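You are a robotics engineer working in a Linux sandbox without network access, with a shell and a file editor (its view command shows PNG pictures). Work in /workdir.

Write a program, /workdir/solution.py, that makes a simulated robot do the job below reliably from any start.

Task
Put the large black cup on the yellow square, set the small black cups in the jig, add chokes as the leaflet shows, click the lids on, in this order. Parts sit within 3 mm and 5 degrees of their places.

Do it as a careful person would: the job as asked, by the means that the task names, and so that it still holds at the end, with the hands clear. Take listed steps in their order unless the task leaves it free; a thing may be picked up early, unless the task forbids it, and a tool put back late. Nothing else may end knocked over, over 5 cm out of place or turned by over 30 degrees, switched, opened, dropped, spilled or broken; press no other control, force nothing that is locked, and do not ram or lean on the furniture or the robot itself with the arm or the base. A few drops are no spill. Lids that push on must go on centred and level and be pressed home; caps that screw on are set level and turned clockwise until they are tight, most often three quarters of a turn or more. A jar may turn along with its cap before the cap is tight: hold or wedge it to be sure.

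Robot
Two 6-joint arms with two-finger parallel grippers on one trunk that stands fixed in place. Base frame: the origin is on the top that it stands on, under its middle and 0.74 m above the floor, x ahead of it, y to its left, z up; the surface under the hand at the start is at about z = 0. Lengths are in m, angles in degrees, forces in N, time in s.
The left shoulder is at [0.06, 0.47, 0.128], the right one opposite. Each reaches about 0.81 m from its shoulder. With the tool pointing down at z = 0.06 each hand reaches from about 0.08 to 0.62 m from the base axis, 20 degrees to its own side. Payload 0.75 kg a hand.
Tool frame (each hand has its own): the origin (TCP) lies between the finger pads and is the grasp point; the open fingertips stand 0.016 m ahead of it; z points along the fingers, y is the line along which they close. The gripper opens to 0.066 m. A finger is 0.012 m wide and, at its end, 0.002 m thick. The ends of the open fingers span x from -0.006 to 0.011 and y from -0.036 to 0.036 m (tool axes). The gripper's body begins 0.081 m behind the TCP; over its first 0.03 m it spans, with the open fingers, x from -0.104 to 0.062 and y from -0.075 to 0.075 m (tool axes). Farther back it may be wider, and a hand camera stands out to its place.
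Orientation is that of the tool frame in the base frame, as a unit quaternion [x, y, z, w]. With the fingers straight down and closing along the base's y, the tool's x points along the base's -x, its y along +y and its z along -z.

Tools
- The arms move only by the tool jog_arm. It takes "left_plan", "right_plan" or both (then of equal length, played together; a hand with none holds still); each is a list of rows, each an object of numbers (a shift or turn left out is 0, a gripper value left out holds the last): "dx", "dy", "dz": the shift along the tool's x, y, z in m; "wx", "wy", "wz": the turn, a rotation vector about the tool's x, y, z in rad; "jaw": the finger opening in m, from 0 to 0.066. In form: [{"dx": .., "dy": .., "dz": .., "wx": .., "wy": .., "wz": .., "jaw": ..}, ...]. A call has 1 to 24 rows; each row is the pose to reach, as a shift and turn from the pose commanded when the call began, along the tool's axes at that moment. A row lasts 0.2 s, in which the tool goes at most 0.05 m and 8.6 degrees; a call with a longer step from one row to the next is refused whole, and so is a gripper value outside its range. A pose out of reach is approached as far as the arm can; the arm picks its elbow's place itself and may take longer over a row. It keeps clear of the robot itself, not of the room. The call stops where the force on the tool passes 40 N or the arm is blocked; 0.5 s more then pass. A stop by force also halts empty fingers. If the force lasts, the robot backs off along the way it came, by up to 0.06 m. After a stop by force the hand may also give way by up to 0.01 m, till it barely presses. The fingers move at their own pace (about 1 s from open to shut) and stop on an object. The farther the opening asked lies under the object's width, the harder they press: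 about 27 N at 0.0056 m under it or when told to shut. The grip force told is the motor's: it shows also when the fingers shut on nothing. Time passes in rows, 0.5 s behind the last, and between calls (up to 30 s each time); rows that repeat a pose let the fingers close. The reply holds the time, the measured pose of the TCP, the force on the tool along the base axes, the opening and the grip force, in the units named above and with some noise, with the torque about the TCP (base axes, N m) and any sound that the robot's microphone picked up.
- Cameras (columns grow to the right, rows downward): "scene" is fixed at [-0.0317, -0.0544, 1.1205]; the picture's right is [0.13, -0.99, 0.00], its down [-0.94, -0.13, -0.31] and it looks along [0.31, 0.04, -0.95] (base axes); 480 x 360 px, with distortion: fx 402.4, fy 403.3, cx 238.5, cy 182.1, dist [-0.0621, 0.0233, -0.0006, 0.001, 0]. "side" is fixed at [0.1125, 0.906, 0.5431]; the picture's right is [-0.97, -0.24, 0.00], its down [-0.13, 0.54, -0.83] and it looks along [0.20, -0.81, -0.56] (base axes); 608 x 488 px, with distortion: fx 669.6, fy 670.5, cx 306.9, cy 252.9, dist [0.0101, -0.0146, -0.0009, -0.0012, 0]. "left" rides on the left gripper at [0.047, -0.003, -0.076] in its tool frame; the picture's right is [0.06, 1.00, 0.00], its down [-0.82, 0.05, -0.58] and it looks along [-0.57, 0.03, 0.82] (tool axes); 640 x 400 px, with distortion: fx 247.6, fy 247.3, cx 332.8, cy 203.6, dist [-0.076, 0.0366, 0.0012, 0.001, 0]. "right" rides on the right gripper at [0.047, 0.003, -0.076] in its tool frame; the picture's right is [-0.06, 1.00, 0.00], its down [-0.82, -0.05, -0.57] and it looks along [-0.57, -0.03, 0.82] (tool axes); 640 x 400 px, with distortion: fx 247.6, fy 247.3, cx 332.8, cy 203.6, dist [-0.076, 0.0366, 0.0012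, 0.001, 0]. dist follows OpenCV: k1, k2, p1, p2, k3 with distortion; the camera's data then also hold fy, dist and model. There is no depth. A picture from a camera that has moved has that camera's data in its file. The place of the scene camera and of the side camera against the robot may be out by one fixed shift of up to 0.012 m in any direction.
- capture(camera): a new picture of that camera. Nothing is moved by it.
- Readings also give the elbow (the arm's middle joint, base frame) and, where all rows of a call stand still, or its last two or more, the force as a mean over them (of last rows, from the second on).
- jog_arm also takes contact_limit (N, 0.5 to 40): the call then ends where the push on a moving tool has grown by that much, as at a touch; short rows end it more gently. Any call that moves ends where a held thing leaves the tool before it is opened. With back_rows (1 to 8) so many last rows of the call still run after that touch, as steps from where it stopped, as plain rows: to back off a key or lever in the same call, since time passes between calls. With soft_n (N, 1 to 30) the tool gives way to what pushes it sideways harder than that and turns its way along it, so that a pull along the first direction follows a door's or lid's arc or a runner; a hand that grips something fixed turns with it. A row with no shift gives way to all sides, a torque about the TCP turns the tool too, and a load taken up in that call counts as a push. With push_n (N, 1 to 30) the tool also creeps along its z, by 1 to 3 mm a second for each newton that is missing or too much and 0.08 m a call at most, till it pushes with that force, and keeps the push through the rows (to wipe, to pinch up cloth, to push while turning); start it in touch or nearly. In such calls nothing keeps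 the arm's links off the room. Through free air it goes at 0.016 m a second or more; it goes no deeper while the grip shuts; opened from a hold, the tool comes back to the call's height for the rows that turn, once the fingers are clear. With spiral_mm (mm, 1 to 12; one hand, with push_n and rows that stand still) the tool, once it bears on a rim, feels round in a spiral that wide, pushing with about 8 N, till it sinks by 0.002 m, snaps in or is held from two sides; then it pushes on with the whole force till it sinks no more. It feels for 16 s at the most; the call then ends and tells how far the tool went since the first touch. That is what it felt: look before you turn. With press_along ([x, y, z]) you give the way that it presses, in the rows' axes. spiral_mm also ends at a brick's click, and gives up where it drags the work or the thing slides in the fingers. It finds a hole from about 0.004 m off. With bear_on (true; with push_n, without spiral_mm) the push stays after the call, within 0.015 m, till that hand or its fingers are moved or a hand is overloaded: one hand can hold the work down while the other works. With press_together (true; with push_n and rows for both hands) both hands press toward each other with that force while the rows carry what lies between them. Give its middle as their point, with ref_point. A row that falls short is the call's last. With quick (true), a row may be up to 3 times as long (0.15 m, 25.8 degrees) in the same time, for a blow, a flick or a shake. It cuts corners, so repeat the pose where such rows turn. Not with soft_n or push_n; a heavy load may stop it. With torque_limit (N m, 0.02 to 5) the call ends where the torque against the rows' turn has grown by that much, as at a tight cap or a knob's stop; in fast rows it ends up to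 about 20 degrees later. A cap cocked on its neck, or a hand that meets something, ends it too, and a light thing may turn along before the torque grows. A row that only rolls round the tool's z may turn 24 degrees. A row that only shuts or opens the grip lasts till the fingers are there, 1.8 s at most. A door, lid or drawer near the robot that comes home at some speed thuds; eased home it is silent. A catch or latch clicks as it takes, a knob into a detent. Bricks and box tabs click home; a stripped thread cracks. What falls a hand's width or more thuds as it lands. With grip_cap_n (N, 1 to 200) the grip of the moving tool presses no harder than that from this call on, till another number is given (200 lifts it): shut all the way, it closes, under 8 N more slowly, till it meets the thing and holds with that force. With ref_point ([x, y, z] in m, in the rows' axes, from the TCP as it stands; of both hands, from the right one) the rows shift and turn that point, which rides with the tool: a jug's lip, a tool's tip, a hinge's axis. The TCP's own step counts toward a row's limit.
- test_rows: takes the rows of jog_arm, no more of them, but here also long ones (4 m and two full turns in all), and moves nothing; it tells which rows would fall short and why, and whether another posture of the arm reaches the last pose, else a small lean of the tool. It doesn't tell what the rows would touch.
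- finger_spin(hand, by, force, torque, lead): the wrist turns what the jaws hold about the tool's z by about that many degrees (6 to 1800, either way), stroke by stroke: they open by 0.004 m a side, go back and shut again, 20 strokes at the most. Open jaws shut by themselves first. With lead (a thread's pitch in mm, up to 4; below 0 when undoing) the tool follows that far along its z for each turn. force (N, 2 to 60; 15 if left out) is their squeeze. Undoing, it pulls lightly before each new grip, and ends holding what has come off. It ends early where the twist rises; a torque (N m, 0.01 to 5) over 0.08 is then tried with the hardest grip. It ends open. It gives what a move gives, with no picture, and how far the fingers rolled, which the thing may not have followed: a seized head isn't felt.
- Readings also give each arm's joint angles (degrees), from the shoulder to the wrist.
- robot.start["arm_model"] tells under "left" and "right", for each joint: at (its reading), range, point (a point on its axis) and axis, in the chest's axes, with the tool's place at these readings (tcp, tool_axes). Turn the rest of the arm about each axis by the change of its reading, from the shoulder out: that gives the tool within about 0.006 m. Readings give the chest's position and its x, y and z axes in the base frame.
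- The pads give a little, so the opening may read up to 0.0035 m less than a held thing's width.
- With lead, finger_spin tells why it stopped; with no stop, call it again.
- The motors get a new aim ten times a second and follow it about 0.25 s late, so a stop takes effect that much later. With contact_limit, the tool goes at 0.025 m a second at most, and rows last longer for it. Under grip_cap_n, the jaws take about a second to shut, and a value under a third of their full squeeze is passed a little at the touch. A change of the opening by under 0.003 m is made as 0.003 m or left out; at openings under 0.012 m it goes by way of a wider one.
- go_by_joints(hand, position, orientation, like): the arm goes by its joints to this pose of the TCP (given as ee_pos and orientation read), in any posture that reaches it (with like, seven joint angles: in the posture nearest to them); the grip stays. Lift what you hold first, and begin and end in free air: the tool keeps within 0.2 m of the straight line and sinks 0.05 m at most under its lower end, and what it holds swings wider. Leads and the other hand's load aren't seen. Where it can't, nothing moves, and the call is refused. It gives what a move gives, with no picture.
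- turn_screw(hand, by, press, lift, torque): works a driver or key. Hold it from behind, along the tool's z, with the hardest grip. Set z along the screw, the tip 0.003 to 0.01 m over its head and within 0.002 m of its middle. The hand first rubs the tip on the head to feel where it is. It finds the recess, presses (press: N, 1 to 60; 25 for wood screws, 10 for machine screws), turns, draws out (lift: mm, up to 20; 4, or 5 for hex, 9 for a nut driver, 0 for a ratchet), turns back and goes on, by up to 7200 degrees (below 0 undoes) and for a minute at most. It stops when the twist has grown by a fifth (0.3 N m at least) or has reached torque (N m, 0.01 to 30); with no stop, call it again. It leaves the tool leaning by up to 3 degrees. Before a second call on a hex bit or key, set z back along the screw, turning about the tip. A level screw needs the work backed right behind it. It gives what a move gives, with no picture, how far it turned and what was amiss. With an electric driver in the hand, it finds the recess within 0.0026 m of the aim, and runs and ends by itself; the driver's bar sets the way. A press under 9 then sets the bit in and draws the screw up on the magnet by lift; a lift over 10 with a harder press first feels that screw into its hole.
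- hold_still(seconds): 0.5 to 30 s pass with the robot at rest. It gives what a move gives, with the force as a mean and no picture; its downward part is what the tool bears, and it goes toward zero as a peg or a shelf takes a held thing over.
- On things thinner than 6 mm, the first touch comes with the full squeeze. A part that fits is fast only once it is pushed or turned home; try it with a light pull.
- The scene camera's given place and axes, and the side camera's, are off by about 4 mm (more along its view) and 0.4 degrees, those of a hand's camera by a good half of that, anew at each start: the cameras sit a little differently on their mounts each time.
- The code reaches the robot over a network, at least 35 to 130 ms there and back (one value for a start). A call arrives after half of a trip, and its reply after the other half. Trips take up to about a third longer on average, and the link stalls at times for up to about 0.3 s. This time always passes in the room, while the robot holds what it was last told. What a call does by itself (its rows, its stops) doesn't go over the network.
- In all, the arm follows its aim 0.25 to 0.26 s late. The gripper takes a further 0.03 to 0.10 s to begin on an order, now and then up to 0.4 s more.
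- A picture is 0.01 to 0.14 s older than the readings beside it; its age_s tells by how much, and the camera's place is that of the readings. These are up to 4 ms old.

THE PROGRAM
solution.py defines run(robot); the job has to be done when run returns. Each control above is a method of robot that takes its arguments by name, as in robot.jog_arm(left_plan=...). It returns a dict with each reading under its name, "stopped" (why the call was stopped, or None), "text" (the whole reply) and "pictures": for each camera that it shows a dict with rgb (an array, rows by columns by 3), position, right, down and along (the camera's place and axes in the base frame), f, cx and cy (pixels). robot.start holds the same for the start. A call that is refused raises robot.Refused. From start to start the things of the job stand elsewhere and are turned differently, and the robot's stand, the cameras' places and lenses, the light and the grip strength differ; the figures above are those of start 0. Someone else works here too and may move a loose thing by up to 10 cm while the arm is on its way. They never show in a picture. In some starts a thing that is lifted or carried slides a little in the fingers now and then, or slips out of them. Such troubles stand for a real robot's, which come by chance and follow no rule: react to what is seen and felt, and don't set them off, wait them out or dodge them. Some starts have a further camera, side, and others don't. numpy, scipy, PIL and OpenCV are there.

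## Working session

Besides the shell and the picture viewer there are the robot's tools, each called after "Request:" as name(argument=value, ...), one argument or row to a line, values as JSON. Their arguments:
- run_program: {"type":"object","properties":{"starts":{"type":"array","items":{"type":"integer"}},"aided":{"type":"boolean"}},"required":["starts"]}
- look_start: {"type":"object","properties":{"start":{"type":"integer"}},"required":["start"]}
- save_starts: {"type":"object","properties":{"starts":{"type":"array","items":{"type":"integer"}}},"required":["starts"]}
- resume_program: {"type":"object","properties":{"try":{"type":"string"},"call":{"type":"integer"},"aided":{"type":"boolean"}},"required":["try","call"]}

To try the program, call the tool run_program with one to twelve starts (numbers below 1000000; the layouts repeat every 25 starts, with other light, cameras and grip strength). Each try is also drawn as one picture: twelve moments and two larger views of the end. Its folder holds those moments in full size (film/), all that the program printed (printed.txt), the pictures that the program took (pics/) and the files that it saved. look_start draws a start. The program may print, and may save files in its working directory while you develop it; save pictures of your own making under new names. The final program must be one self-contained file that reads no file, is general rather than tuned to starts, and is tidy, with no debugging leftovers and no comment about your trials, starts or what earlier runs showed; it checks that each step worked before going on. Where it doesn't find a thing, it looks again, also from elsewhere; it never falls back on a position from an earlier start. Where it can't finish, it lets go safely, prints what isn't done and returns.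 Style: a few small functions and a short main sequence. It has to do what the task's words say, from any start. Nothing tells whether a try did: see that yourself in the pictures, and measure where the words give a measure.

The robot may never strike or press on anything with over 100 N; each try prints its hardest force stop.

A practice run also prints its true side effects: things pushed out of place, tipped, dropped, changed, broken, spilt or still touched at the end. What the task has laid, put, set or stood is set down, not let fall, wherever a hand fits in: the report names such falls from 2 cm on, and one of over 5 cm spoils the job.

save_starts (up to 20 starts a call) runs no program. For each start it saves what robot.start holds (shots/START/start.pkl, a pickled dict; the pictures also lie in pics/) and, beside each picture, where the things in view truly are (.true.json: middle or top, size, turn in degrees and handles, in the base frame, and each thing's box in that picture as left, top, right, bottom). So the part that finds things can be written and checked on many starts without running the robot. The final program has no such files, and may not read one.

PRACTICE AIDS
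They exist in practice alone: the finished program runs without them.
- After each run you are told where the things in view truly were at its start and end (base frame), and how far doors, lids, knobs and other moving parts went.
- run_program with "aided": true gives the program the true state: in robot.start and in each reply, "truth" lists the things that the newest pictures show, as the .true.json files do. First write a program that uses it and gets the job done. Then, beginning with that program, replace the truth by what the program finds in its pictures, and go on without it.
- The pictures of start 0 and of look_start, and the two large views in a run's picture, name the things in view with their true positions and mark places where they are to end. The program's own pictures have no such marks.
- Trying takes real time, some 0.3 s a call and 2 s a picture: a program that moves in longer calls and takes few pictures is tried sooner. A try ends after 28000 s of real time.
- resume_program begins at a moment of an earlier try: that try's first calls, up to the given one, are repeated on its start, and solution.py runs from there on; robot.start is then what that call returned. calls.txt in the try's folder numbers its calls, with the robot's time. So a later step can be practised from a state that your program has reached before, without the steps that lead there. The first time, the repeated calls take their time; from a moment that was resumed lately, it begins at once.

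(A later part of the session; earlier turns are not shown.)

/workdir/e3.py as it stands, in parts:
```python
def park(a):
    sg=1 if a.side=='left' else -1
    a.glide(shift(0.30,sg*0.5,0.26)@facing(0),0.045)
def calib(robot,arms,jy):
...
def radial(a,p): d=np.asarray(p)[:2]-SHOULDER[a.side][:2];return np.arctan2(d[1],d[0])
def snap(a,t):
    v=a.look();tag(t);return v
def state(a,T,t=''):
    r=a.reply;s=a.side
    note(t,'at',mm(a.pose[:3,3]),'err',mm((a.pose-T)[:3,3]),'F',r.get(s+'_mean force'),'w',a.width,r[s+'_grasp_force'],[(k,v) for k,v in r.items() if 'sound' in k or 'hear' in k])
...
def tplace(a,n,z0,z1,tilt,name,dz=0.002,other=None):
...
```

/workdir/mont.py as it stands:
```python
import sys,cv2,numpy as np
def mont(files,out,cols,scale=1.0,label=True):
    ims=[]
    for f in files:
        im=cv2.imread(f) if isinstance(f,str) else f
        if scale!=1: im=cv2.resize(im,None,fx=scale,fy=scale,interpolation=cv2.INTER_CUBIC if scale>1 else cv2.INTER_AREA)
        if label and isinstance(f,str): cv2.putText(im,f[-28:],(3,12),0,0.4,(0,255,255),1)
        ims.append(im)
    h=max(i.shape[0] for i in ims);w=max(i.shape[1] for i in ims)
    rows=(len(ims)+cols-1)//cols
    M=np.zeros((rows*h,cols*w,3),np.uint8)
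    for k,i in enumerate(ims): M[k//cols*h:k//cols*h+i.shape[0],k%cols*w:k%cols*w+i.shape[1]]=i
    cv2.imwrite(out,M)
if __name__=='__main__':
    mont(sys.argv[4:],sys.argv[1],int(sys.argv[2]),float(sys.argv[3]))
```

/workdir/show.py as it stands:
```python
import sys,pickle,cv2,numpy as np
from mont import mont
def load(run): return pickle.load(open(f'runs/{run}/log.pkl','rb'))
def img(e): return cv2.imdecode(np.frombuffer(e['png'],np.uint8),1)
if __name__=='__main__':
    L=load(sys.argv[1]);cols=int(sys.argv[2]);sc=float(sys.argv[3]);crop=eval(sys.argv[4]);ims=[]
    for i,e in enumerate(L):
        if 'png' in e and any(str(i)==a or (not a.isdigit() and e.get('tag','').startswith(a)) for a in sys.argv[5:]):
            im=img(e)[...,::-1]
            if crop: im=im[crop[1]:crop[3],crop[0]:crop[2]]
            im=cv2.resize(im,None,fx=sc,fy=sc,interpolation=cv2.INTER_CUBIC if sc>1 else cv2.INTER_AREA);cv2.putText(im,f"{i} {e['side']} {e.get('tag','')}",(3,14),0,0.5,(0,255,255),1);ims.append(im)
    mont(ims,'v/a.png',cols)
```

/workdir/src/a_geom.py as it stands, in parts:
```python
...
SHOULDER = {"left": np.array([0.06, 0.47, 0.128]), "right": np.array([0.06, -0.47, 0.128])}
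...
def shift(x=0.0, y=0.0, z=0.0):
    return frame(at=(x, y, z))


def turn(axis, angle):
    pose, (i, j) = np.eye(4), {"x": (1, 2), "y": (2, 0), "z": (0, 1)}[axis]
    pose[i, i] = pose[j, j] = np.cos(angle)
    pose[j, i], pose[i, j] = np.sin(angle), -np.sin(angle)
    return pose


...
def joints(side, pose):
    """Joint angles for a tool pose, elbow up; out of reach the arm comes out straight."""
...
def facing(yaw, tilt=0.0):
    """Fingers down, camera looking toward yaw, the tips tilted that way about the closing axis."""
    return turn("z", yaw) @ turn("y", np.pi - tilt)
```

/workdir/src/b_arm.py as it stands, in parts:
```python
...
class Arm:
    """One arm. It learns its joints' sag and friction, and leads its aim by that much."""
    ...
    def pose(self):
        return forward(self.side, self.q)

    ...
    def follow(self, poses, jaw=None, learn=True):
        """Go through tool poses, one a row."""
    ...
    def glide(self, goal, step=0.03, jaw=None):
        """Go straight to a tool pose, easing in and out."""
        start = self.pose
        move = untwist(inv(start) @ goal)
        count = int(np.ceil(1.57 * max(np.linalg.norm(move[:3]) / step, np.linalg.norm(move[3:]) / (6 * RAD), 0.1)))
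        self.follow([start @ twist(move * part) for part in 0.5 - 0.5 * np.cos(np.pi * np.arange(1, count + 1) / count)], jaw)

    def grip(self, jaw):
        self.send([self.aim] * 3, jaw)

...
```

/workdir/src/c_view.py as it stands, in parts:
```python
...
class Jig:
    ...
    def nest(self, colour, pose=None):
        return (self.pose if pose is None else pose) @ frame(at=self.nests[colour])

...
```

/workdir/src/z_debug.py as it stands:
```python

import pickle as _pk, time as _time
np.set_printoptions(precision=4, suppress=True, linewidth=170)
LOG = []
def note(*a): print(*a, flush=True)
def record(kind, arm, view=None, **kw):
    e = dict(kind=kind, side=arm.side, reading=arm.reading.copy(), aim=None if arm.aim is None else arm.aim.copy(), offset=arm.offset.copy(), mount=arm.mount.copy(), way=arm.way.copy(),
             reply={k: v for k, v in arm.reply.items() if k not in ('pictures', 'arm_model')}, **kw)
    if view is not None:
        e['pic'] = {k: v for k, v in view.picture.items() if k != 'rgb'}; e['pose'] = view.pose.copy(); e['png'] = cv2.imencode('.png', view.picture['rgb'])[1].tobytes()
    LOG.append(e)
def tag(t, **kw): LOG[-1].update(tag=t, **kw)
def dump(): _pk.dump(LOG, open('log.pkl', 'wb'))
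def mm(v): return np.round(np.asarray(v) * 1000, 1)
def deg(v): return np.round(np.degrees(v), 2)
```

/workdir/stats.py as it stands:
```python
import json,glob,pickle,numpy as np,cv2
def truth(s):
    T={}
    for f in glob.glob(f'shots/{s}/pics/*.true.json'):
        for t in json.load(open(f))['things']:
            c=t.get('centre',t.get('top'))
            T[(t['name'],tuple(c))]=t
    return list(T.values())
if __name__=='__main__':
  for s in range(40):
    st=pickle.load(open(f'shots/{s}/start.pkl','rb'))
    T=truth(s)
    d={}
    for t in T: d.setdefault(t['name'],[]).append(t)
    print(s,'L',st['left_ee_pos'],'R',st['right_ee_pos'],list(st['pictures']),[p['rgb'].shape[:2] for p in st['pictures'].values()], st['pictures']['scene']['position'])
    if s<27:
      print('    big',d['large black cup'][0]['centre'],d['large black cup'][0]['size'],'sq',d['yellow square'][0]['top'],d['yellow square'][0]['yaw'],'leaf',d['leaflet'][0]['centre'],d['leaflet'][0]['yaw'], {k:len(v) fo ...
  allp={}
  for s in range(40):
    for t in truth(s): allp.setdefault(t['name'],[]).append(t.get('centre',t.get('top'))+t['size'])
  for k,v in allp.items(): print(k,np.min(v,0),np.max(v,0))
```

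View /workdir/v/a.png

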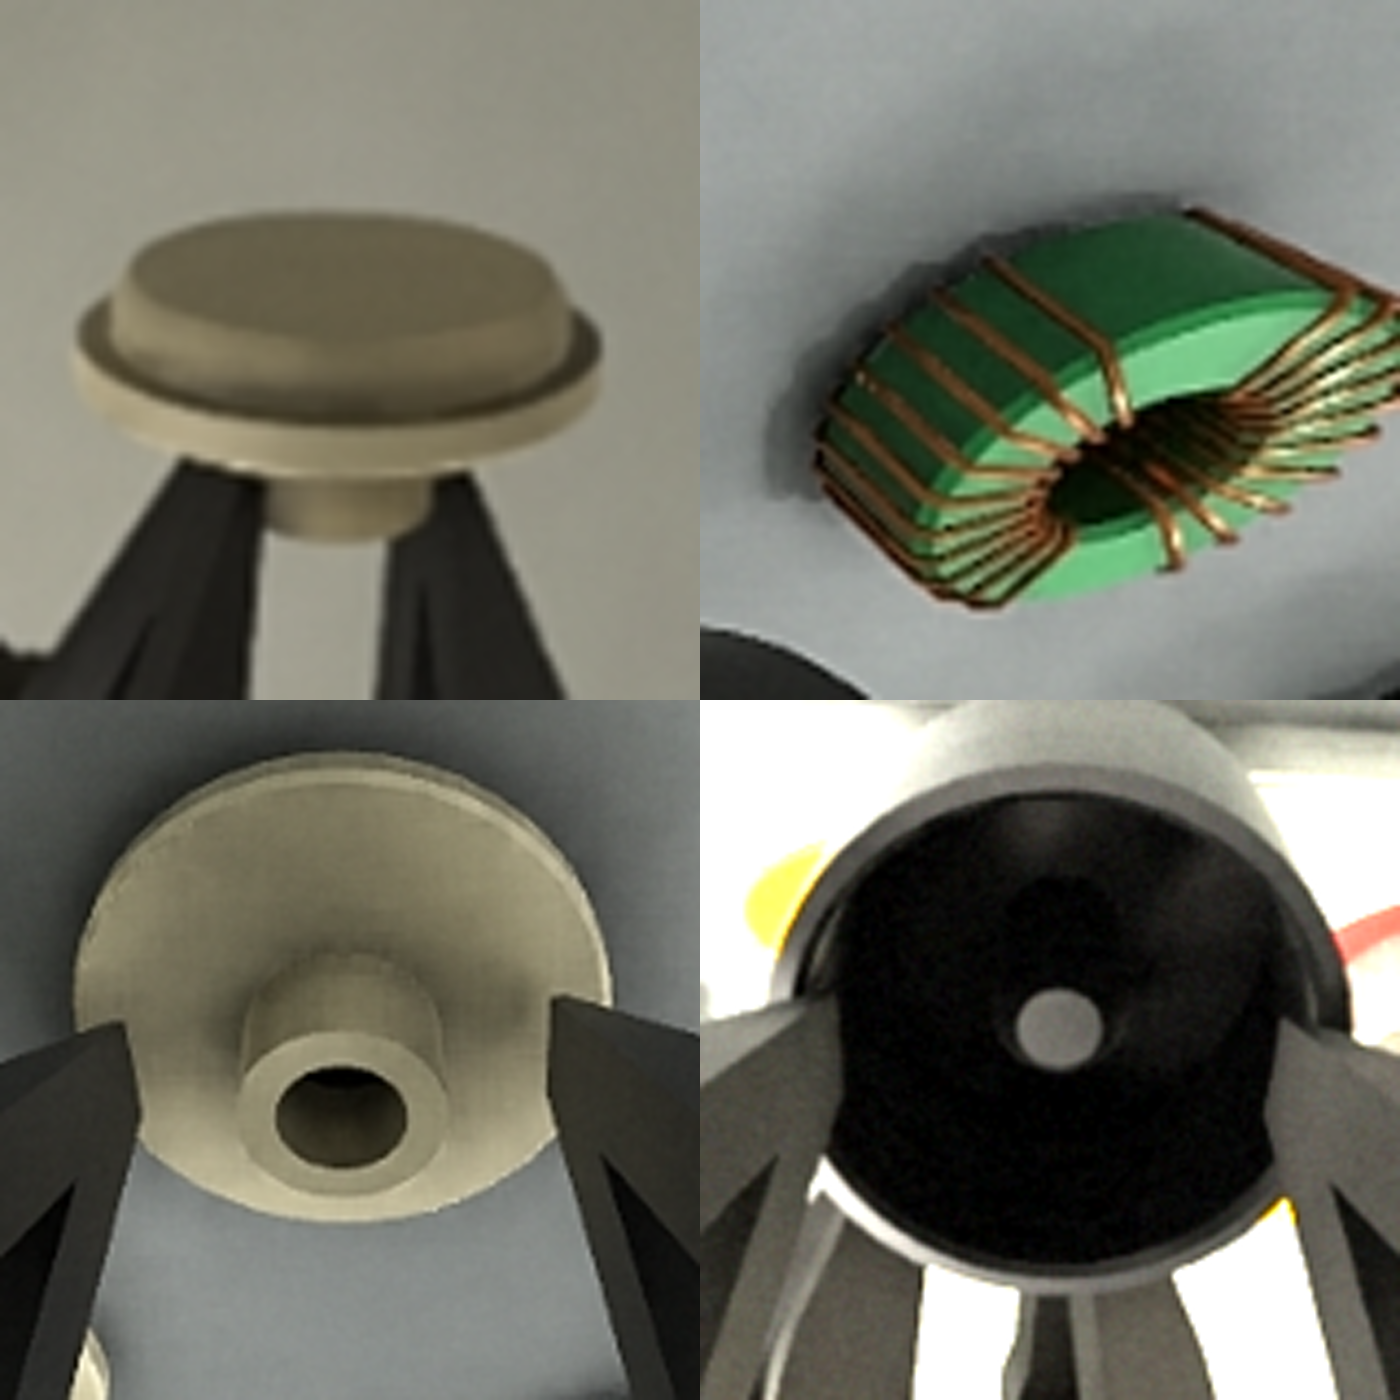

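```bash
cd /workdir; python - <<'E'
from stats import *
S={'L':np.array([.06,.47]),'R':np.array([.06,-.47])}
for s in range(25):
    T=truth(s); d={}
    for t in T: d.setdefault(t['name'],[]).append(t)
    b=np.array(d['large black cup'][0]['centre'][:2]); sq=np.array(d['yellow square'][0]['top'][:2]); lf=d['leaflet'][0]
    near=sorted((round(np.linalg.norm(np.array(t['centre'][:2])-b),3),t['name']) for t in T if 'centre' in t and t['name'] in('cream lid','small black cup') or 'choke' in t['name'])[:1]
    lids=sorted(round(np.linalg.norm(np.array(t['centre'][:2])-sq),3) for t in T if t['name'] in('cream lid','small black cup') or 'choke' in t['name'])[:2]
    far=max((round(min(np.linalg.norm(np.array(t['centre'][:2])-p) for p in S.values()),3),t['name']) for t in T if t['name'] in('cream lid','small black cup') or 'choke' in t['name'])
    print(s,b,'R %.3f L %.3f'%(np.linalg.norm(b-S['R']),np.linalg.norm(b-S['L'])),'sq',sq[1],'leaf',lf['centre'][:2],lf['yaw'],near,[float(x) for x in lids],far)
E
python show.py 007_start5 3 1 None 'choke high' 'choke mid' 'cup high' 'cup mid' 'cup hover' 'cup left'
```

```text
0 [ 0.419 -0.251] R 0.421 L 0.805 sq -0.38 leaf [0.62, 0.116] -91.0 [(np.float64(0.189), 'cream lid')] [0.136, 0.159] (np.float64(0.57), 'cream lid')
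1 [ 0.628 -0.064] R 0.698 L 0.780 sq -0.28 leaf [0.599, 0.33] -89.0 [(np.float64(0.273), 'cream lid')] [0.126, 0.138] (np.float64(0.447), 'cream lid')
2 [ 0.536 -0.105] R 0.600 L 0.746 sq -0.33 leaf [0.608, 0.281] -93.0 [(np.float64(0.22), 'cream lid')] [0.161, 0.179] (np.float64(0.502), 'small black cup')
3 [ 0.636 -0.009] R 0.738 L 0.749 sq -0.23 leaf [0.61, 0.365] -89.0 [(np.float64(0.187), 'cream lid')] [0.14, 0.141] (np.float64(0.553), 'cream lid')
4 [ 0.508 -0.082] R 0.593 L 0.711 sq -0.33 leaf [0.605, 0.243] -86.0 [(np.float64(0.229), 'cream lid')] [0.111, 0.166] (np.float64(0.432), 'small black cup')
5 [ 0.577 -0.092] R 0.640 L 0.764 sq -0.33 leaf [0.607, 0.254] -83.0 [(np.float64(0.162), 'cream lid')] [0.138, 0.185] (np.float64(0.492), 'cream lid')
6 [ 0.466 -0.152] R 0.516 L 0.743 sq -0.43 leaf [0.61, 0.181] -87.0 [(np.float64(0.15), 'cream lid')] [0.151, 0.155] (np.float64(0.54), 'yellow choke')
7 [ 0.519 -0.081] R 0.602 L 0.717 sq -0.28 leaf [0.606, 0.335] -96.0 [(np.float64(0.184), 'green choke')] [0.143, 0.176] (np.float64(0.538), 'green choke')
8 [ 0.606 -0.11 ] R 0.654 L 0.797 sq -0.33 leaf [0.571, 0.23] -89.0 [(np.float64(0.244), 'cream lid')] [0.181, 0.192] (np.float64(0.477), 'cream lid')
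9 [ 0.488 -0.08 ] R 0.579 L 0.697 sq -0.33 leaf [0.588, 0.222] -92.0 [(np.float64(0.135), 'cream lid')] [0.132, 0.152] (np.float64(0.468), 'blue choke')
10 [ 0.55  -0.139] R 0.591 L 0.782 sq -0.33 leaf [0.568, 0.255] -86.0 [(np.float64(0.146), 'cream lid')] [0.146, 0.186] (np.float64(0.452), 'cream lid')
11 [ 0.489 -0.028] R 0.616 L 0.657 sq -0.33 leaf [0.59, 0.283] -91.0 [(np.float64(0.159), 'yellow choke')] [0.121, 0.166] (np.float64(0.512), 'yellow choke')
12 [ 0.55  -0.167] R 0.576 L 0.804 sq -0.43 leaf [0.584, 0.224] -85.0 [(np.float64(0.177), 'cream lid')] [0.113, 0.154] (np.float64(0.517), 'small black cup')
13 [ 0.614 -0.263] R 0.591 L 0.919 sq -0.43 leaf [0.602, 0.154] -84.0 [(np.float64(0.181), 'cream lid')] [0.159, 0.218] (np.float64(0.545), 'small black cup')
14 [ 0.513 -0.061] R 0.610 L 0.698 sq -0.33 leaf [0.627, 0.258] -90.0 [(np.float64(0.15), 'small black cup')] [0.155, 0.168] (np.float64(0.559), 'small black cup')
15 [ 0.588 -0.053] R 0.673 L 0.743 sq -0.33 leaf [0.61, 0.296] -88.0 [(np.float64(0.252), 'cream lid')] [0.144, 0.188] (np.float64(0.491), 'cream lid')
16 [ 0.556 -0.179] R 0.575 L 0.817 sq -0.33 leaf [0.622, 0.213] -93.0 [(np.float64(0.285), 'cream lid')] [0.147, 0.223] (np.float64(0.478), 'small black cup')
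17 [ 0.537 -0.093] R 0.608 L 0.738 sq -0.33 leaf [0.617, 0.295] -90.0 [(np.float64(0.202), 'cream lid')] [0.177, 0.217] (np.float64(0.537), 'cream lid')
18 [ 0.584 -0.082] R 0.652 L 0.761 sq -0.23 leaf [0.607, 0.367] -95.0 [(np.float64(0.179), 'cream lid')] [0.171, 0.181] (np.float64(0.546), 'cream lid')
19 [ 0.494 -0.034] R 0.615 L 0.665 sq -0.28 leaf [0.579, 0.375] -92.0 [(np.float64(0.206), 'cream lid')] [0.135, 0.172] (np.float64(0.466), 'green choke')
20 [ 0.512 -0.276] R 0.492 L 0.872 sq -0.43 leaf [0.601, 0.167] -86.0 [(np.float64(0.147), 'cream lid')] [0.239, 0.312] (np.float64(0.585), 'blue choke')
21 [ 0.452 -0.114] R 0.530 L 0.703 sq -0.23 leaf [0.628, 0.392] -90.0 [(np.float64(0.259), 'cream lid')] [0.168, 0.219] (np.float64(0.463), 'yellow choke')
22 [ 0.606 -0.204] R 0.607 L 0.867 sq -0.43 leaf [0.594, 0.207] -88.0 [(np.float64(0.144), 'cream lid')] [0.176, 0.19] (np.float64(0.542), 'small black cup')
23 [ 0.548 -0.293] R 0.519 L 0.906 sq -0.43 leaf [0.598, 0.219] -88.0 [(np.float64(0.135), 'cream lid')] [0.139, 0.205] (np.float64(0.608), 'small black cup')
24 [ 0.533 -0.072] R 0.618 L 0.719 sq -0.23 leaf [0.618, 0.361] -89.0 [(np.float64(0.205), 'cream lid')] [0.128, 0.131] (np.float64(0.468), 'small black cup')
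```

View /workdir/v/a.png

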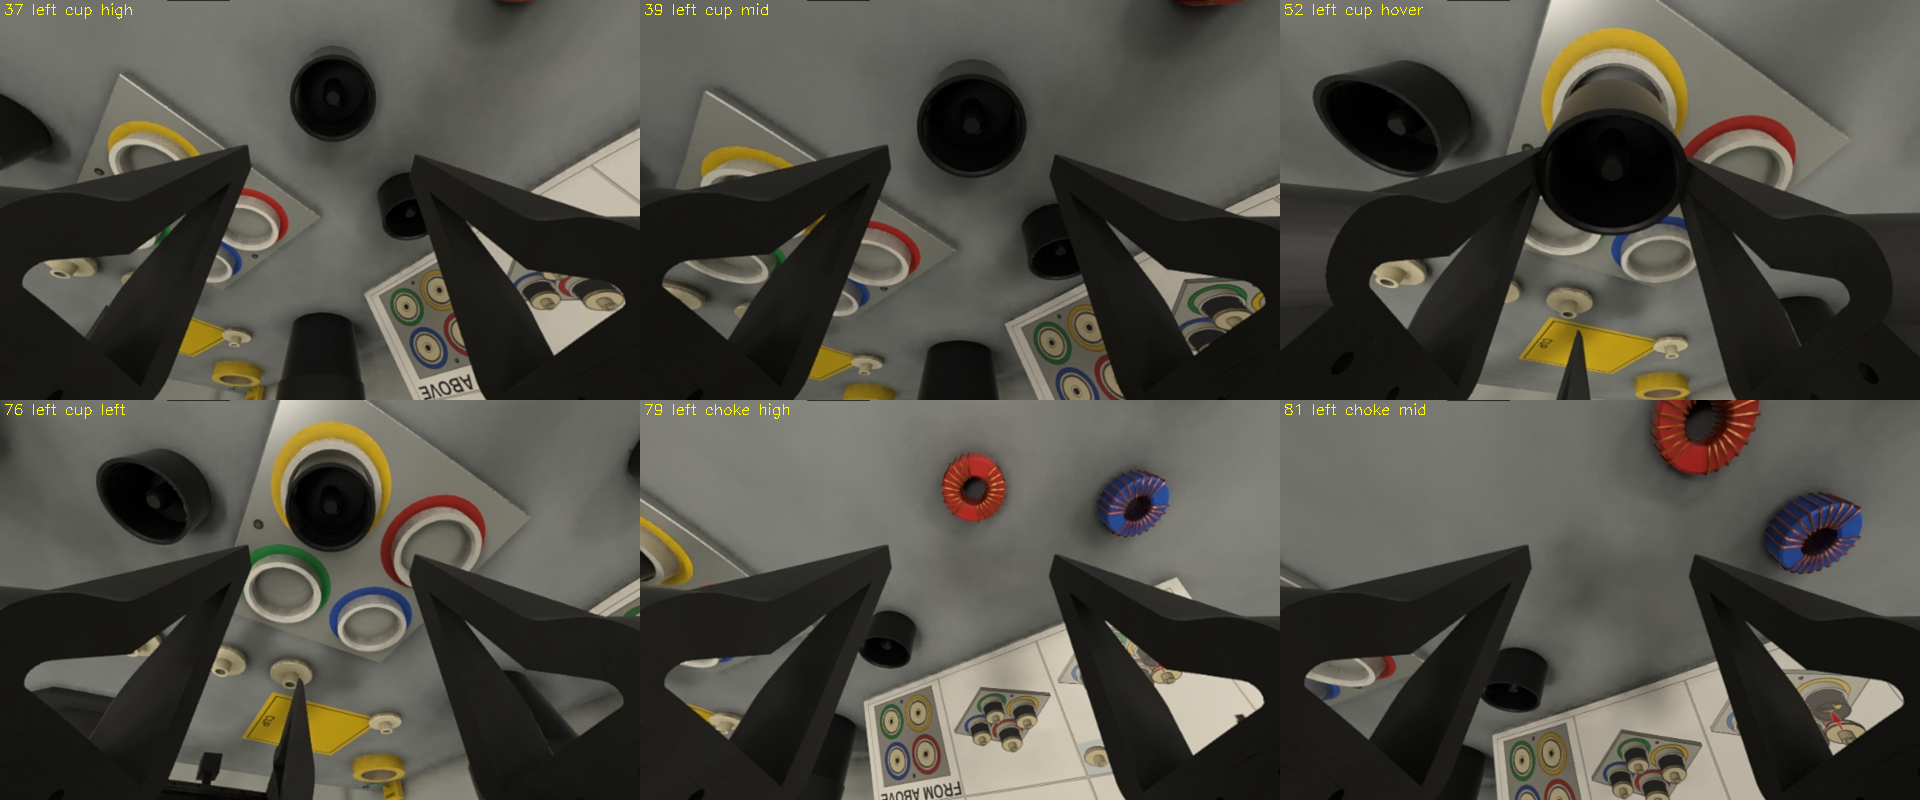

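```bash
cd /workdir; python - <<'E'
import pickle
from stats import *
st=pickle.load(open('shots/3/start.pkl','rb'))
print(st.keys())
for j in st['arm_model']['right']['joints'] if 'joints' in st['arm_model']['right'] else st['arm_model']['right'].items(): print(j)
print(st['text'][:1500])
for t in truth(3): print(t['name'],t.get('centre',t.get('top')))
for s in range(40):
    st=pickle.load(open(f'shots/{s}/start.pkl','rb'))
    print(s,[(k,p['rgb'].shape[:2],round(p['f'])) for k,p in st['pictures'].items()],st['left_ee_pos'],st['right_ee_pos']) if s<12 else 0
E
```

```text
dict_keys(['stopped', 'text', 'clock', 'left_ee_pos', 'left_orientation', 'left_wrist_force', 'left_torque', 'left_width', 'left_grasp_force', 'left_joint angles', 'left_elbow', 'right_ee_pos', 'right_orientation', 'right_wrist_force', 'right_torque', 'right_width', 'right_grasp_force', 'right_joint angles', 'right_elbow', 'chest position', 'chest axes', 'pictures', 'arm_model'])
('at', [54.84, 30.97, 0.0, 48.16, 0.04, 102.21, 54.32])
('range', [[-175.0, 175.0], [-104.0, 70.0], [0.0, 0.0], [2.0, 178.0], [-175.0, 175.0], [-105.0, 126.0], [-175.0, 175.0]])
('point', [[0.06, -0.47, -0.048], [0.06, -0.47, 0.0], [0.06, -0.47, 0.0], [0.1783, -0.3021, 0.2266], [0.2914, -0.1415, 0.2644], [0.348, -0.0612, 0.2832], [0.3465, -0.0632, 0.1785]])
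('axis', [[0.0, 0.0, 1.0], [-0.8175, 0.5759, 0.0], [0.0, 0.0, 0.0], [-0.8175, 0.5759, 0.0], [0.5656, 0.8028, 0.1886], [-0.8176, 0.5758, 0.0006], [-0.014, -0.0188, -0.9997]])
('slides', [False, False, False, False, False, False, False])
('tcp', [0.3453, -0.065, 0.0835])
('tool_axes', [[-0.9999, -0.0082, 0.0134], [-0.0084, 0.9998, -0.0187], [-0.0132, -0.0188, -0.9997]])
clock: 0.0
left_ee_pos: [0.3936, 0.2902, 0.213]
left_orientation: [0.001, 1.0, 0.006, -0.01]
left_wrist_force: [0.5, -0.2, -0.2]
left_torque: [-0.03, -0.03, -0.02]
left_width: 0.0659
left_grasp_force: 0.0
left_joint angles: [28.3, 4.6, 0.0, 87.2, -0.1, 89.5, 28.2]
left_elbow: [0.1341, 0.4301, 0.4218]
right_ee_pos: [0.3451, -0.065, 0.2115]
right_orientation: [-0.004, 1.0, -0.01, -0.007]
right_wrist_force: [-0.2, -0.6, -0.4]
right_torque: [0.01, 0.02, 0.02]
right_width: 0.0659
right_grasp_force: 0.0
right_joint angles: [54.8, 31.0, 0.0, 48.2, 0.0, 102.2, 54.3]
right_elbow: [0.1781, -0.302, 0.3551]
chest position: [0.0001, 0.0, 0.1281]
chest axes: [[1.0, 0.0, 0.0], [0.0, 1.0, 0.0], [0.0, 0.0, 1.0]]
large black cup [0.636, -0.009, 0.063]
yellow square [0.396, -0.23, 0.0]
small black cup [0.444, 0.241, 0.018]
red choke [0.287, 0.417, 0.011]
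small black cup [0.225, 0.273, 0.018]
blue choke [0.443, 0.376, 0.011]
small black cup [0.341, 0.28, 0.018]
yellow choke [0.156, 0.614, 0.011]
small black cup [0.059, 0.199, 0.018]
green choke [0.406, 0.561, 0.011]
cream lid [0.508, -0.145, 0.012]
cream lid [0.403, -0.084, 0.012]
cream lid [0.28, -0.152, 0.012]
cream lid [0.148, -0.196, 0.012]
leaflet [0.61, 0.365, 0.133]
masking tape [0.606, -0.32, 0.013]
0 [('scene', (360, 480), 402), ('right', (400, 640), 248), ('left', (400, 640), 248), ('side', (488, 608), 670)] [0.3221, 0.1443, 0.2129] [0.3125, -0.1644, 0.2808]
1 [('scene', (360, 480), 450), ('right', (400, 640), 248), ('left', (400, 640), 248), ('side', (488, 608), 556)] [0.3572, 0.2165, 0.2139] [0.3496, -0.0337, 0.2112]
2 [('scene', (360, 480), 450), ('right', (400, 640), 248), ('left', (400, 640), 248), ('side', (488, 608), 616)] [0.2969, 0.193, 0.2862] [0.2732, -0.0907, 0.2745]
3 [('scene', (360, 480), 329), ('right', (400, 640), 248), ('left', (400, 640), 248), ('side', (488, 608), 532)] [0.3936, 0.2902, 0.213] [0.3451, -0.065, 0.2115]
4 [('scene', (360, 480), 369), ('right', (400, 640), 248), ('left', (400, 640), 248), ('side', (488, 608), 570)] [0.3503, 0.2284, 0.2133] [0.2806, -0.0616, 0.2383]
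5 [('scene', (360, 480), 450), ('right', (400, 640), 248), ('left', (400, 640), 248), ('side', (488, 608), 670)] [0.3455, 0.2362, 0.2621] [0.3428, -0.0753, 0.2117]
6 [('scene', (360, 480), 417), ('right', (400, 640), 248), ('left', (400, 640), 248), ('side', (488, 608), 492)] [0.3954, 0.4702, 0.247] [0.3348, -0.4233, 0.2543]
7 [('scene', (360, 480), 380), ('right', (400, 640), 248), ('left', (400, 640), 248), ('side', (488, 608), 466)] [0.3365, 0.1071, 0.2123] [0.3668, -0.1983, 0.2135]
8 [('scene', (360, 480), 410), ('right', (400, 640), 248), ('left', (400, 640), 248), ('side', (488, 608), 587)] [0.3307, 0.2561, 0.2642] [0.3334, -0.1106, 0.2121]
9 [('scene', (360, 480), 450), ('right', (400, 640), 248), ('left', (400, 640), 248), ('side', (488, 608), 670)] [0.3232, 0.1448, 0.2701] [0.3957, -0.4689, 0.2632]
10 [('scene', (360, 480), 381), ('right', (400, 640), 248), ('left', (400, 640), 248), ('side', (488, 608), 670)] [0.3434, 0.2379, 0.2511] [0.3953, -0.4715, 0.2442]
11 [('scene', (360, 480), 450), ('right', (400, 640), 248), ('left', (400, 640), 248), ('side', (488, 608), 575)] [0.3732, 0.1876, 0.2131] [0.3414, -0.0822, 0.2117]
```

```bash
cd /workdir; cat > e5run.py <<'E'
def where(robot,a,name,near):
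    tr=[t for c in (a.side,'scene') for t in robot.capture(camera=c)['truth'] if t['name']==name]
    t=min(tr,key=lambda t:np.linalg.norm(np.array(t['centre'][:2])-near[:2]));return t
def tpick2(robot,a,name,p,z,tilt,jaw=0.066):
    for _ in range(3):
        R=facing(radial(a,p),tilt)@shift(-0.004,0,-0.016)
        T=lambda z:shift(p[0],p[1],z)@R
        a.glide(shift(z=max(0,0.11-a.pose[2,3]))@a.pose)
        a.glide(T(0.10),jaw=jaw);snap(a,name+' high');a.glide(T(z+0.03));snap(a,name+' mid')
        q=np.array(where(robot,a,name,p)['centre'])
        if np.linalg.norm(q[:2]-p[:2])<0.003: break
        note('moved',p,q);p=q
    a.glide(T(z),0.01);a.glide(T(z));state(a,T(z),'pre');snap(a,name+' pre')
    a.grip(0.0);state(a,T(z),'shut');snap(a,name+' shut');a.glide(T(0.08),0.02);state(a,T(0.08),'up');snap(a,name+' up');note(where(robot,a,name,p))
def run(robot):
  try:
    tr=robot.start['truth'];sq=[t for t in tr if t['name']=='yellow square'][0]['top']
    arms=L,R=[Arm(robot,s) for s in SHOULDER]
    for a in arms: park(a)
    jig=calib(robot,arms,sq[1]+0.33)
    n=jig.nest('yellow')
    R.glide(shift(0.25,-0.17,0.2)@facing(90*RAD,30*RAD));R.glide(shift(0.25,0.0,0.12)@facing(90*RAD,40*RAD))
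    tpick2(robot,L,'small black cup',np.array((0.225,0.273)),0.02,5*RAD)
    T=tplace(L,n,0.045,0.022,5*RAD,'cup',dz=0.004)
    L.grip(0.066);L.glide(T(0.1),0.01);snap(L,'cup left');note(where(robot,L,'small black cup',n[:3,3]))
    tpick2(robot,L,'red choke',np.array((0.287,0.417)),0.016,5*RAD)
    T=tplace(L,n,0.066,0.036,5*RAD,'choke',other=R,dz=0.003)
    note(where(robot,L,'red choke',n[:3,3]))
    L.follow([T(0.045)],learn=False);L.grip(0.055);note(L.reply['text'][-200:]);state(L,T(0.04),'open');snap(L,'choke open');L.glide(T(0.1),0.01);snap(L,'choke left');note(where(robot,L,'red choke',n[:3,3]))
    park(L);R.glide(shift(0.25,-0.17,0.2)@facing(90*RAD,30*RAD))
    tpick2(robot,R,'cream lid',np.array((0.28,-0.152)),0.012,25*RAD,jaw=0.04)
    L.glide(shift(0.25,0.37,0.2)@facing(-90*RAD,30*RAD));L.glide(shift(0.255,0.23,0.06)@facing(-90*RAD,50*RAD))
    T=tplace(R,n,0.064,0.015,25*RAD,'lid',dz=0.003,other=L)
    note(R.reply['text'][-300:]);note(where(robot,R,'cream lid',n[:3,3]))
    R.glide(T(0.05),0.01);R.grip(0.04);R.glide(T(0.1),0.01);snap(R,'lid left');snap(L,'lid left side');note(where(robot,R,'cream lid',n[:3,3]))
    L.glide(shift(0.25,0.37,0.2)@facing(-90*RAD,30*RAD));park(L)
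    # large cup
    p=np.array(where(robot,R,'large black cup',np.zeros(2))['centre']);t=55*RAD
    G=lambda yaw,z:turn('z',yaw)@shift(0,-0.063,z)@facing(0,t)@shift(-0.004,0,-0.016)
    yaw=radial(R,p)-22*RAD
    T=lambda z,p=p,yaw=yaw:shift(p[0],p[1],0)@G(yaw,z)
    note(deg(joints('right',T(0.1))),deg(joints('right',T(0.15))))
    R.glide(shift(0.3,-0.25,0.25)@facing(yaw,10*RAD));snap(R,'big far');R.glide(shift(0.42,-0.2,0.25)@facing(yaw,10*RAD));snap(R,'big far2')
    R.glide(T(0.15),jaw=0.05);snap(R,'big high');note(where(robot,R,'large black cup',p));R.glide(T(0.103),0.01);state(R,T(0.103));snap(R,'big pre');R.grip(0);state(R,T(0.103));snap(R,'big shut');note(where(robot,R,'large black cup',p))
    R.glide(T(0.14),0.01);state(R,T(0.14));snap(R,'big up');note(where(robot,R,'large black cup',p))
    T2=lambda z:shift(sq[0],sq[1],0)@G(-45*RAD,z)
    note(deg(joints('right',T2(0.14))))
    R.glide(T2(0.14),0.02);state(R,T2(0.14));snap(R,'big over');note(where(robot,R,'large black cup',p))
    for z in np.arange(0.125,0.09,-0.005): R.follow([T2(z)],learn=False);state(R,T2(z))
    R.follow([T2(0.1)],learn=False);snap(R,'big down');note(where(robot,R,'large black cup',p));R.grip(0.04);R.glide(T2(0.17),0.01);snap(R,'big left');note(where(robot,R,'large black cup',p))
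    R.glide(shift(sq[0]-0.05,sq[1],0.25)@facing(0,0));snap(R,'big check')
  finally: dump()
E
cat src/a_geom.py src/b_arm.py src/c_view.py src/z_debug.py e3.py e5run.py > solution.py; python - <<'E'
import solution as s, numpy as np
RAD=s.RAD
p=np.array([.636,-.009]);t=55*RAD
G=lambda yaw,z:s.turn('z',yaw)@s.shift(0,-0.063,z)@s.facing(0,t)@s.shift(-0.004,0,-0.016)
for d in (-22,22):
  yaw=np.arctan2(p[1]+.47,p[0]-.06)+d*RAD
  for z in (.1,.15): print(s.deg(s.joints('right',s.shift(*p)@G(yaw,z))))
for y in (-45,-20,0,90,120): print(y,s.deg(s.joints('right',s.shift(.396,-.23)@G(y*RAD,.14))))
E
```

```text
[ 39.39  57.94  44.25 -38.26  30.73  47.64]
[ 39.39  55.9   38.38 -31.54  37.22  39.55]
[ 27.01  80.81   0.    33.92  54.45 -42.27]
[ 27.01  76.32   0.    32.29  58.21 -39.32]
-45 [ 62.2   19.18 100.77 -51.7   85.61 123.89]
-20 [ 57.96   6.22 117.15 -64.33  62.73 113.23]
0 [ 47.62  -1.84 125.59 -74.29  38.95 102.26]
90 [   9.33   26.47   90.22   60.74   67.9  -107.91]
120 [  14.14   42.27   64.65   52.08   92.71 -112.87]
```

Request:
run_program(
  starts=[3],
  aided=true,
)

```text
start 3: the program ran to its end; ended at 267 s after 225 calls; force stops 0; side effects: none; picture: runs/008_start3/film.png
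truly, at the start (base frame, m): large black cup middle [0.636, -0.009, 0.063], turned 175.0 degrees; yellow square top [0.396, -0.23, 0.0], turned -90.0 degrees; small black cup middle [0.444, 0.241, 0.018], turned 34.0 degrees; red choke middle [0.287, 0.417, 0.011], turned -163.0 degrees; small black cup middle [0.225, 0.273, 0.018], turned -61.0 degrees; blue choke middle [0.443, 0.376, 0.011], turned 173.0 degrees; small black cup middle [0.341, 0.28, 0.018], turned -100.0 degrees; yellow choke middle [0.156, 0.614, 0.011], turned -121.0 degrees; small black cup middle [0.059, 0.199, 0.018], turned -136.0 degrees; green choke middle [0.406, 0.561, 0.011], turned 109.0 degrees; cream lid middle [0.508, -0.145, 0.012], turned -144.0 degrees; cream lid middle [0.403, -0.084, 0.012], turned -136.0 degrees; cream lid middle [0.28, -0.152, 0.012], turned 125.0 degrees; cream lid middle [0.148, -0.196, 0.012], turned 130.0 degrees; leaflet middle [0.61, 0.365, 0.133], turned -89.0 degrees; masking tape middle [0.606, -0.32, 0.013], turned -90.0 degrees
truly, at the end (base frame, m): large black cup middle [0.39, -0.224, 0.063], turned 133.0 degrees; yellow square top [0.396, -0.23, 0.0], turned -90.0 degrees; small black cup middle [0.444, 0.241, 0.018], turned 34.0 degrees; red choke middle [0.251, 0.145, 0.023], turned -177.0 degrees; small black cup middle [0.251, 0.146, 0.026], turned -69.0 degrees; blue choke middle [0.443, 0.376, 0.011], turned 173.0 degrees; small black cup middle [0.341, 0.28, 0.018], turned -100.0 degrees; yellow choke middle [0.156, 0.614, 0.011], turned -121.0 degrees; small black cup middle [0.059, 0.199, 0.018], turned -136.0 degrees; green choke middle [0.406, 0.561, 0.011], turned 109.0 degrees; cream lid middle [0.472, -0.19, 0.012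], turned -122.0 degrees; cream lid middle [0.403, -0.084, 0.012], turned -136.0 degrees; cream lid middle [0.251, 0.146, 0.05], turned 144.0 degrees; cream lid middle [0.148, -0.196, 0.012], turned 130.0 degrees; masking tape middle [0.606, -0.32, 0.013], turned -90.0 degrees; leaflet middle [0.61, 0.365, 0.133], turned -89.0 degrees
2] F None w 0.0175 33.0 [('heard', 'snap')]
e: 33.0
right_joint angles: [73.7, 46.8, 0.0, 52.2, -3.5, 54.9, -1.6]
right_elbow: [0.133, -0.2209, 0.2901]
right joints allow a turn about the tool's z of: [170.0, -170.0]
chest position: [0.0001, 0.0, 0.1281]
chest axes: [[1.0, 0.0, 0.0002], [0.0, 1.0, 0.0001], [-0.0002, -0.0001, 1.0]]
heard: snap
{'name': 'cream lid', 'centre': [0.252, 0.149, 0.051], 'size': [0.052, 0.052, 0.023], 'yaw': 144.0, 'tilt': 4, 'foot_top_z': [0.037, 0.065]}
{'name': 'cream lid', 'centre': [0.251, 0.146, 0.05], 'size': [0.052, 0.052, 0.023], 'yaw': 144.0, 'tilt': 0, 'foot_top_z': [0.038, 0.061]}
[ 39.39  57.94  44.25 -38.26  30.73  47.64] [ 39.39  55.9   38.38 -31.54  37.22  39.55]
{'name': 'large black cup', 'centre': [0.636, -0.009, 0.063], 'size': [0.13, 0.13, 0.125], 'yaw': 175.0, 'tilt': 0, 'foot_top_z': [0.0, 0.125]}
 at [644.9 -71.9 122.6] err [1.2 0.5 7.2] F None w 0.0503 0.1 []
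 at [643.2 -70.  120.8] err [-0.6  2.4  5.3] F [1.01, 1.75, 5.77] w 0.0047 33.0 []
{'name': 'large black cup', 'centre': [0.619, -0.009, 0.067], 'size': [0.13, 0.13, 0.125], 'yaw': -166.0, 'tilt': 6, 'foot_top_z': [-0.004, 0.139]}
 at [643.3 -74.3 140.3] err [ -0.4  -1.9 -12.2] F None w 0.0039 33.0 []
{'name': 'large black cup', 'centre': [0.624, -0.018, 0.081], 'size': [0.13, 0.13, 0.125], 'yaw': -168.0, 'tilt': 4, 'foot_top_z': [0.014, 0.147]}
[ 62.2   19.18 100.77 -51.7   85.61 123.89]
 at [ 341.9 -267.7  151. ] err [-2.  -0.8 -1.5] F None w 0.0039 32.9 []
{'name': 'large black cup', 'centre': [0.382, -0.227, 0.091], 'size': [0.13, 0.13, 0.125], 'yaw': 131.0, 'tilt': 5, 'foot_top_z': [0.023, 0.16]}
 at [ 342.3 -266.2  132.6] err [-1.5  0.7 -4.9] F None w 0.0039 32.7 []
 at [ 342.3 -265.7  131.2] err [-1.5  1.2 -1.2] F None w 0.0039 32.8 []
 at [ 344.6 -267.8  126.7] err [ 0.8 -0.9 -0.8] F None w 0.0031 32.8 []
 at [ 344.1 -267.6  126.6] err [ 0.2 -0.7  4.2] F None w 0.0031 32.9 []
 at [ 345.1 -268.1  125.9] err [ 1.3 -1.2  8.4] F None w 0.0031 32.7 []
 at [ 346.6 -268.9  125.3] err [ 2.8 -1.9 12.8] F None w 0.0035 32.5 []
 at [ 347.5 -269.   124.8] err [ 3.7 -2.1 17.4] F None w 0.0035 32.7 []
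 at [ 349.1 -269.   124.5] err [ 5.3 -2.1 22.1] F None w 0.0039 33.2 []
{'name': 'large black cup', 'centre': [0.389, -0.224, 0.064], 'size': [0.13, 0.13, 0.125], 'yaw': 134.0, 'tilt': 1, 'foot_top_z': [-0.001, 0.128]}
{'name': 'large black cup', 'centre': [0.39, -0.224, 0.063], 'size': [0.13, 0.13, 0.125], 'yaw': 133.0, 'tilt': 0, 'foot_top_z': [0.0, 0.125]}
```

```bash
cd /workdir; sed -n '24,80p' runs/008_start3/printed.txt | cut -c1-170; python show.py 008_start3 4 0.75 None 'red choke' 'choke' 'big' 
```

```text
 [ 0.   -1.16 -0.71  0.    0.02  0.  ]
 [ 0.3   0.39  0.4   0.19  0.22  0.24]]
pre at [225.8 271.8  35.7] err [-0.9  0.8 -0.6] F None w 0.0659 0.1 []
shut at [226.1 271.4  36.3] err [-0.6  0.4  0.1] F [-4.16, 3.57, -0.1] w 0.0499 33.7 []
up at [226.5 270.6  97.1] err [-0.1 -0.4  0.8] F None w 0.0499 33.0 []
{'name': 'small black cup', 'centre': [0.224, 0.27, 0.079], 'size': [0.052, 0.052, 0.036], 'yaw': -62.0, 'tilt': 0, 'foot_top_z': [0.061, 0.098]}
cup at [255.2 144.3  61.8] err [ 0.4 -0.6  0.5] F None w 0.0499 32.6 []
cup at [255.  145.6  57.1] err [ 0.2  0.7 -0.2] F None w 0.0499 33.2 []
cup at [254.5 144.2  54.6] err [-0.4 -0.7  1.3] F None w 0.0499 33.4 []
cup at [253.9 145.6  49.8] err [-1.   0.7  0.5] F None w 0.0499 33.5 []
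cup at [253.7 145.3  46.3] err [-1.1  0.4  1. ] F None w 0.0499 32.8 []
cup at [253.9 145.3  44.1] err [-0.9  0.4  2.8] F None w 0.0499 33.1 []
{'name': 'small black cup', 'centre': [0.251, 0.145, 0.026], 'size': [0.052, 0.052, 0.036], 'yaw': -71.0, 'tilt': 0, 'foot_top_z': [0.008, 0.044]}
moved [0.287 0.417] [0.23  0.334 0.011]
pre at [231.7 332.7  31. ] err [-0.3  0.3 -1.3] F None w 0.0659 0.0 []
shut at [231.4 333.   30.7] err [-0.6  0.6 -1.6] F [2.67, -0.43, 0.99] w 0.0421 32.8 []
up at [231.8 333.1  96.8] err [-0.2  0.7  0.5] F None w 0.0421 32.3 []
{'name': 'red choke', 'centre': [0.229, 0.332, 0.077], 'size': [0.043, 0.043, 0.022], 'yaw': -159.0, 'tilt': 1, 'foot_top_z': [0.066, 0.089]}
choke at [254.6 144.3  81.7] err [-0.2 -0.6 -0.6] F None w 0.0421 32.9 []
choke at [255.1 143.6  79.6] err [ 0.2 -1.3  0.3] F None w 0.0421 32.8 []
choke at [254.6 144.6  76.3] err [-0.3 -0.3 -0. ] F None w 0.0421 32.8 []
choke at [254.7 144.6  73.7] err [-0.1 -0.3  0.4] F None w 0.0421 32.7 []
choke at [255.1 144.6  70.4] err [ 0.3 -0.3  0.1] F None w 0.0421 33.0 []
choke at [255.1 144.5  67.5] err [ 0.3 -0.4  0.2] F None w 0.0421 32.7 []
choke at [255.1 144.6  64.4] err [ 0.2 -0.3  0.1] F None w 0.0421 32.8 []
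choke at [255.2 144.3  61.3] err [ 0.3 -0.5 -0. ] F None w 0.0421 32.2 []
choke at [255.5 144.7  60.9] err [ 0.6 -0.2  2.6] F None w 0.0421 32.5 []
choke at [255.7 144.4  60.6] err [ 0.9 -0.5  5.3] F None w 0.0421 33.1 []
choke at [255.9 144.4  60.4] err [ 1.1 -0.5  8.1] F None w 0.0421 32.7 []
{'name': 'red choke', 'centre': [0.253, 0.144, 0.041], 'size': [0.043, 0.043, 0.022], 'yaw': -179.0, 'tilt': 2, 'foot_top_z': [0.029, 0.053]}
t_elbow: [0.1189, -0.3581, 0.4068]
left joints allow a turn about the tool's z of: [170.0, -170.0]
chest position: [0.0001, 0.0, 0.1281]
chest axes: [[1.0, 0.0, 0.0], [0.0, 1.0, 0.0], [0.0, 0.0, 1.0]]
open at [255.2 144.2  62.4] err [ 0.4 -0.7  6.1] F [-2.37, 2.58, -3.41] w 0.0554 0.1 []
{'name': 'red choke', 'centre': [0.251, 0.144, 0.023], 'size': [0.043, 0.043, 0.022], 'yaw': -179.0, 'tilt': 0, 'foot_top_z': [0.012, 0.034]}
pre at [ 279.3 -154.2   28.8] err [1.1 0.4 0.6] F None w 0.0402 0.0 []
shut at [ 279.3 -153.1   28.8] err [1.1 1.4 0.6] F [1.91, 1.31, 5.2] w 0.0175 33.5 []
up at [ 277.4 -155.3   94. ] err [-0.8 -0.7 -2.1] F None w 0.0175 32.6 []
{'name': 'cream lid', 'centre': [0.277, -0.153, 0.077], 'size': [0.052, 0.052, 0.023], 'yaw': 126.0, 'tilt': 1, 'foot_top_z': [0.065, 0.089]}
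lid at [253.2 142.4  79.1] err [ 0.6 -1.7 -1.1] F None w 0.0175 32.9 []
lid at [253.  145.4  77.5] err [0.4 1.3 0.3] F None w 0.0175 33.4 []
lid at [252.5 144.2  73.3] err [-0.1  0.1 -0.9] F None w 0.0175 33.0 []
lid at [253.2 144.5  70.1] err [ 0.6  0.4 -1.1] F None w 0.0175 32.7 []
lid at [253.2 144.1  68.1] err [ 0.7 -0.1 -0.1] F None w 0.0175 32.5 []
lid at [253.2 144.   67.8] err [ 0.6 -0.1  2.7] F None w 0.0175 33.1 []
lid at [253.2 144.1  67.9] err [0.6 0.  5.8] F None w 0.0175 32.5 []
lid at [253.2 144.4  68. ] err [0.6 0.3 8.8] F None w 0.0175 33.4 []
lid at [253.2 144.7  68.1] err [ 0.6  0.6 12. ] F None w 0.0175 32.3 []
lid at [253.2 145.1  68.3] err [ 0.6  1.  15.1] F None w 0.0175 33.3 []
lid at [253.3 145.2  68.4] err [ 0.7  1.1 18.2] F None w 0.0175 32.4 []
lid at [253.4 145.2  68.4] err [ 0.8  1.1 21.2] F None w 0.0175 32.8 []
lid at [253.4 145.5  68.5] err [ 0.8  1.4 24.3] F None w 0.0175 33.0 []
lid at [253.9 146.   68.9] err [ 1.3  1.9 27.7] F None w 0.0175 33.2 []
lid at [253.8 146.2  68.8] err [ 1.2  2.1 30.6] F None w 0.0175 32.7 []
lid at [253.8 146.2  68.8] err [ 1.2  2.1 33.6] F None w 0.0175 32.3 []
lid at [254.1 146.4  68.4] err [ 1.5  2.3 36.2] F None w 0.0175 33.0 [('heard', 'snap')]
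```

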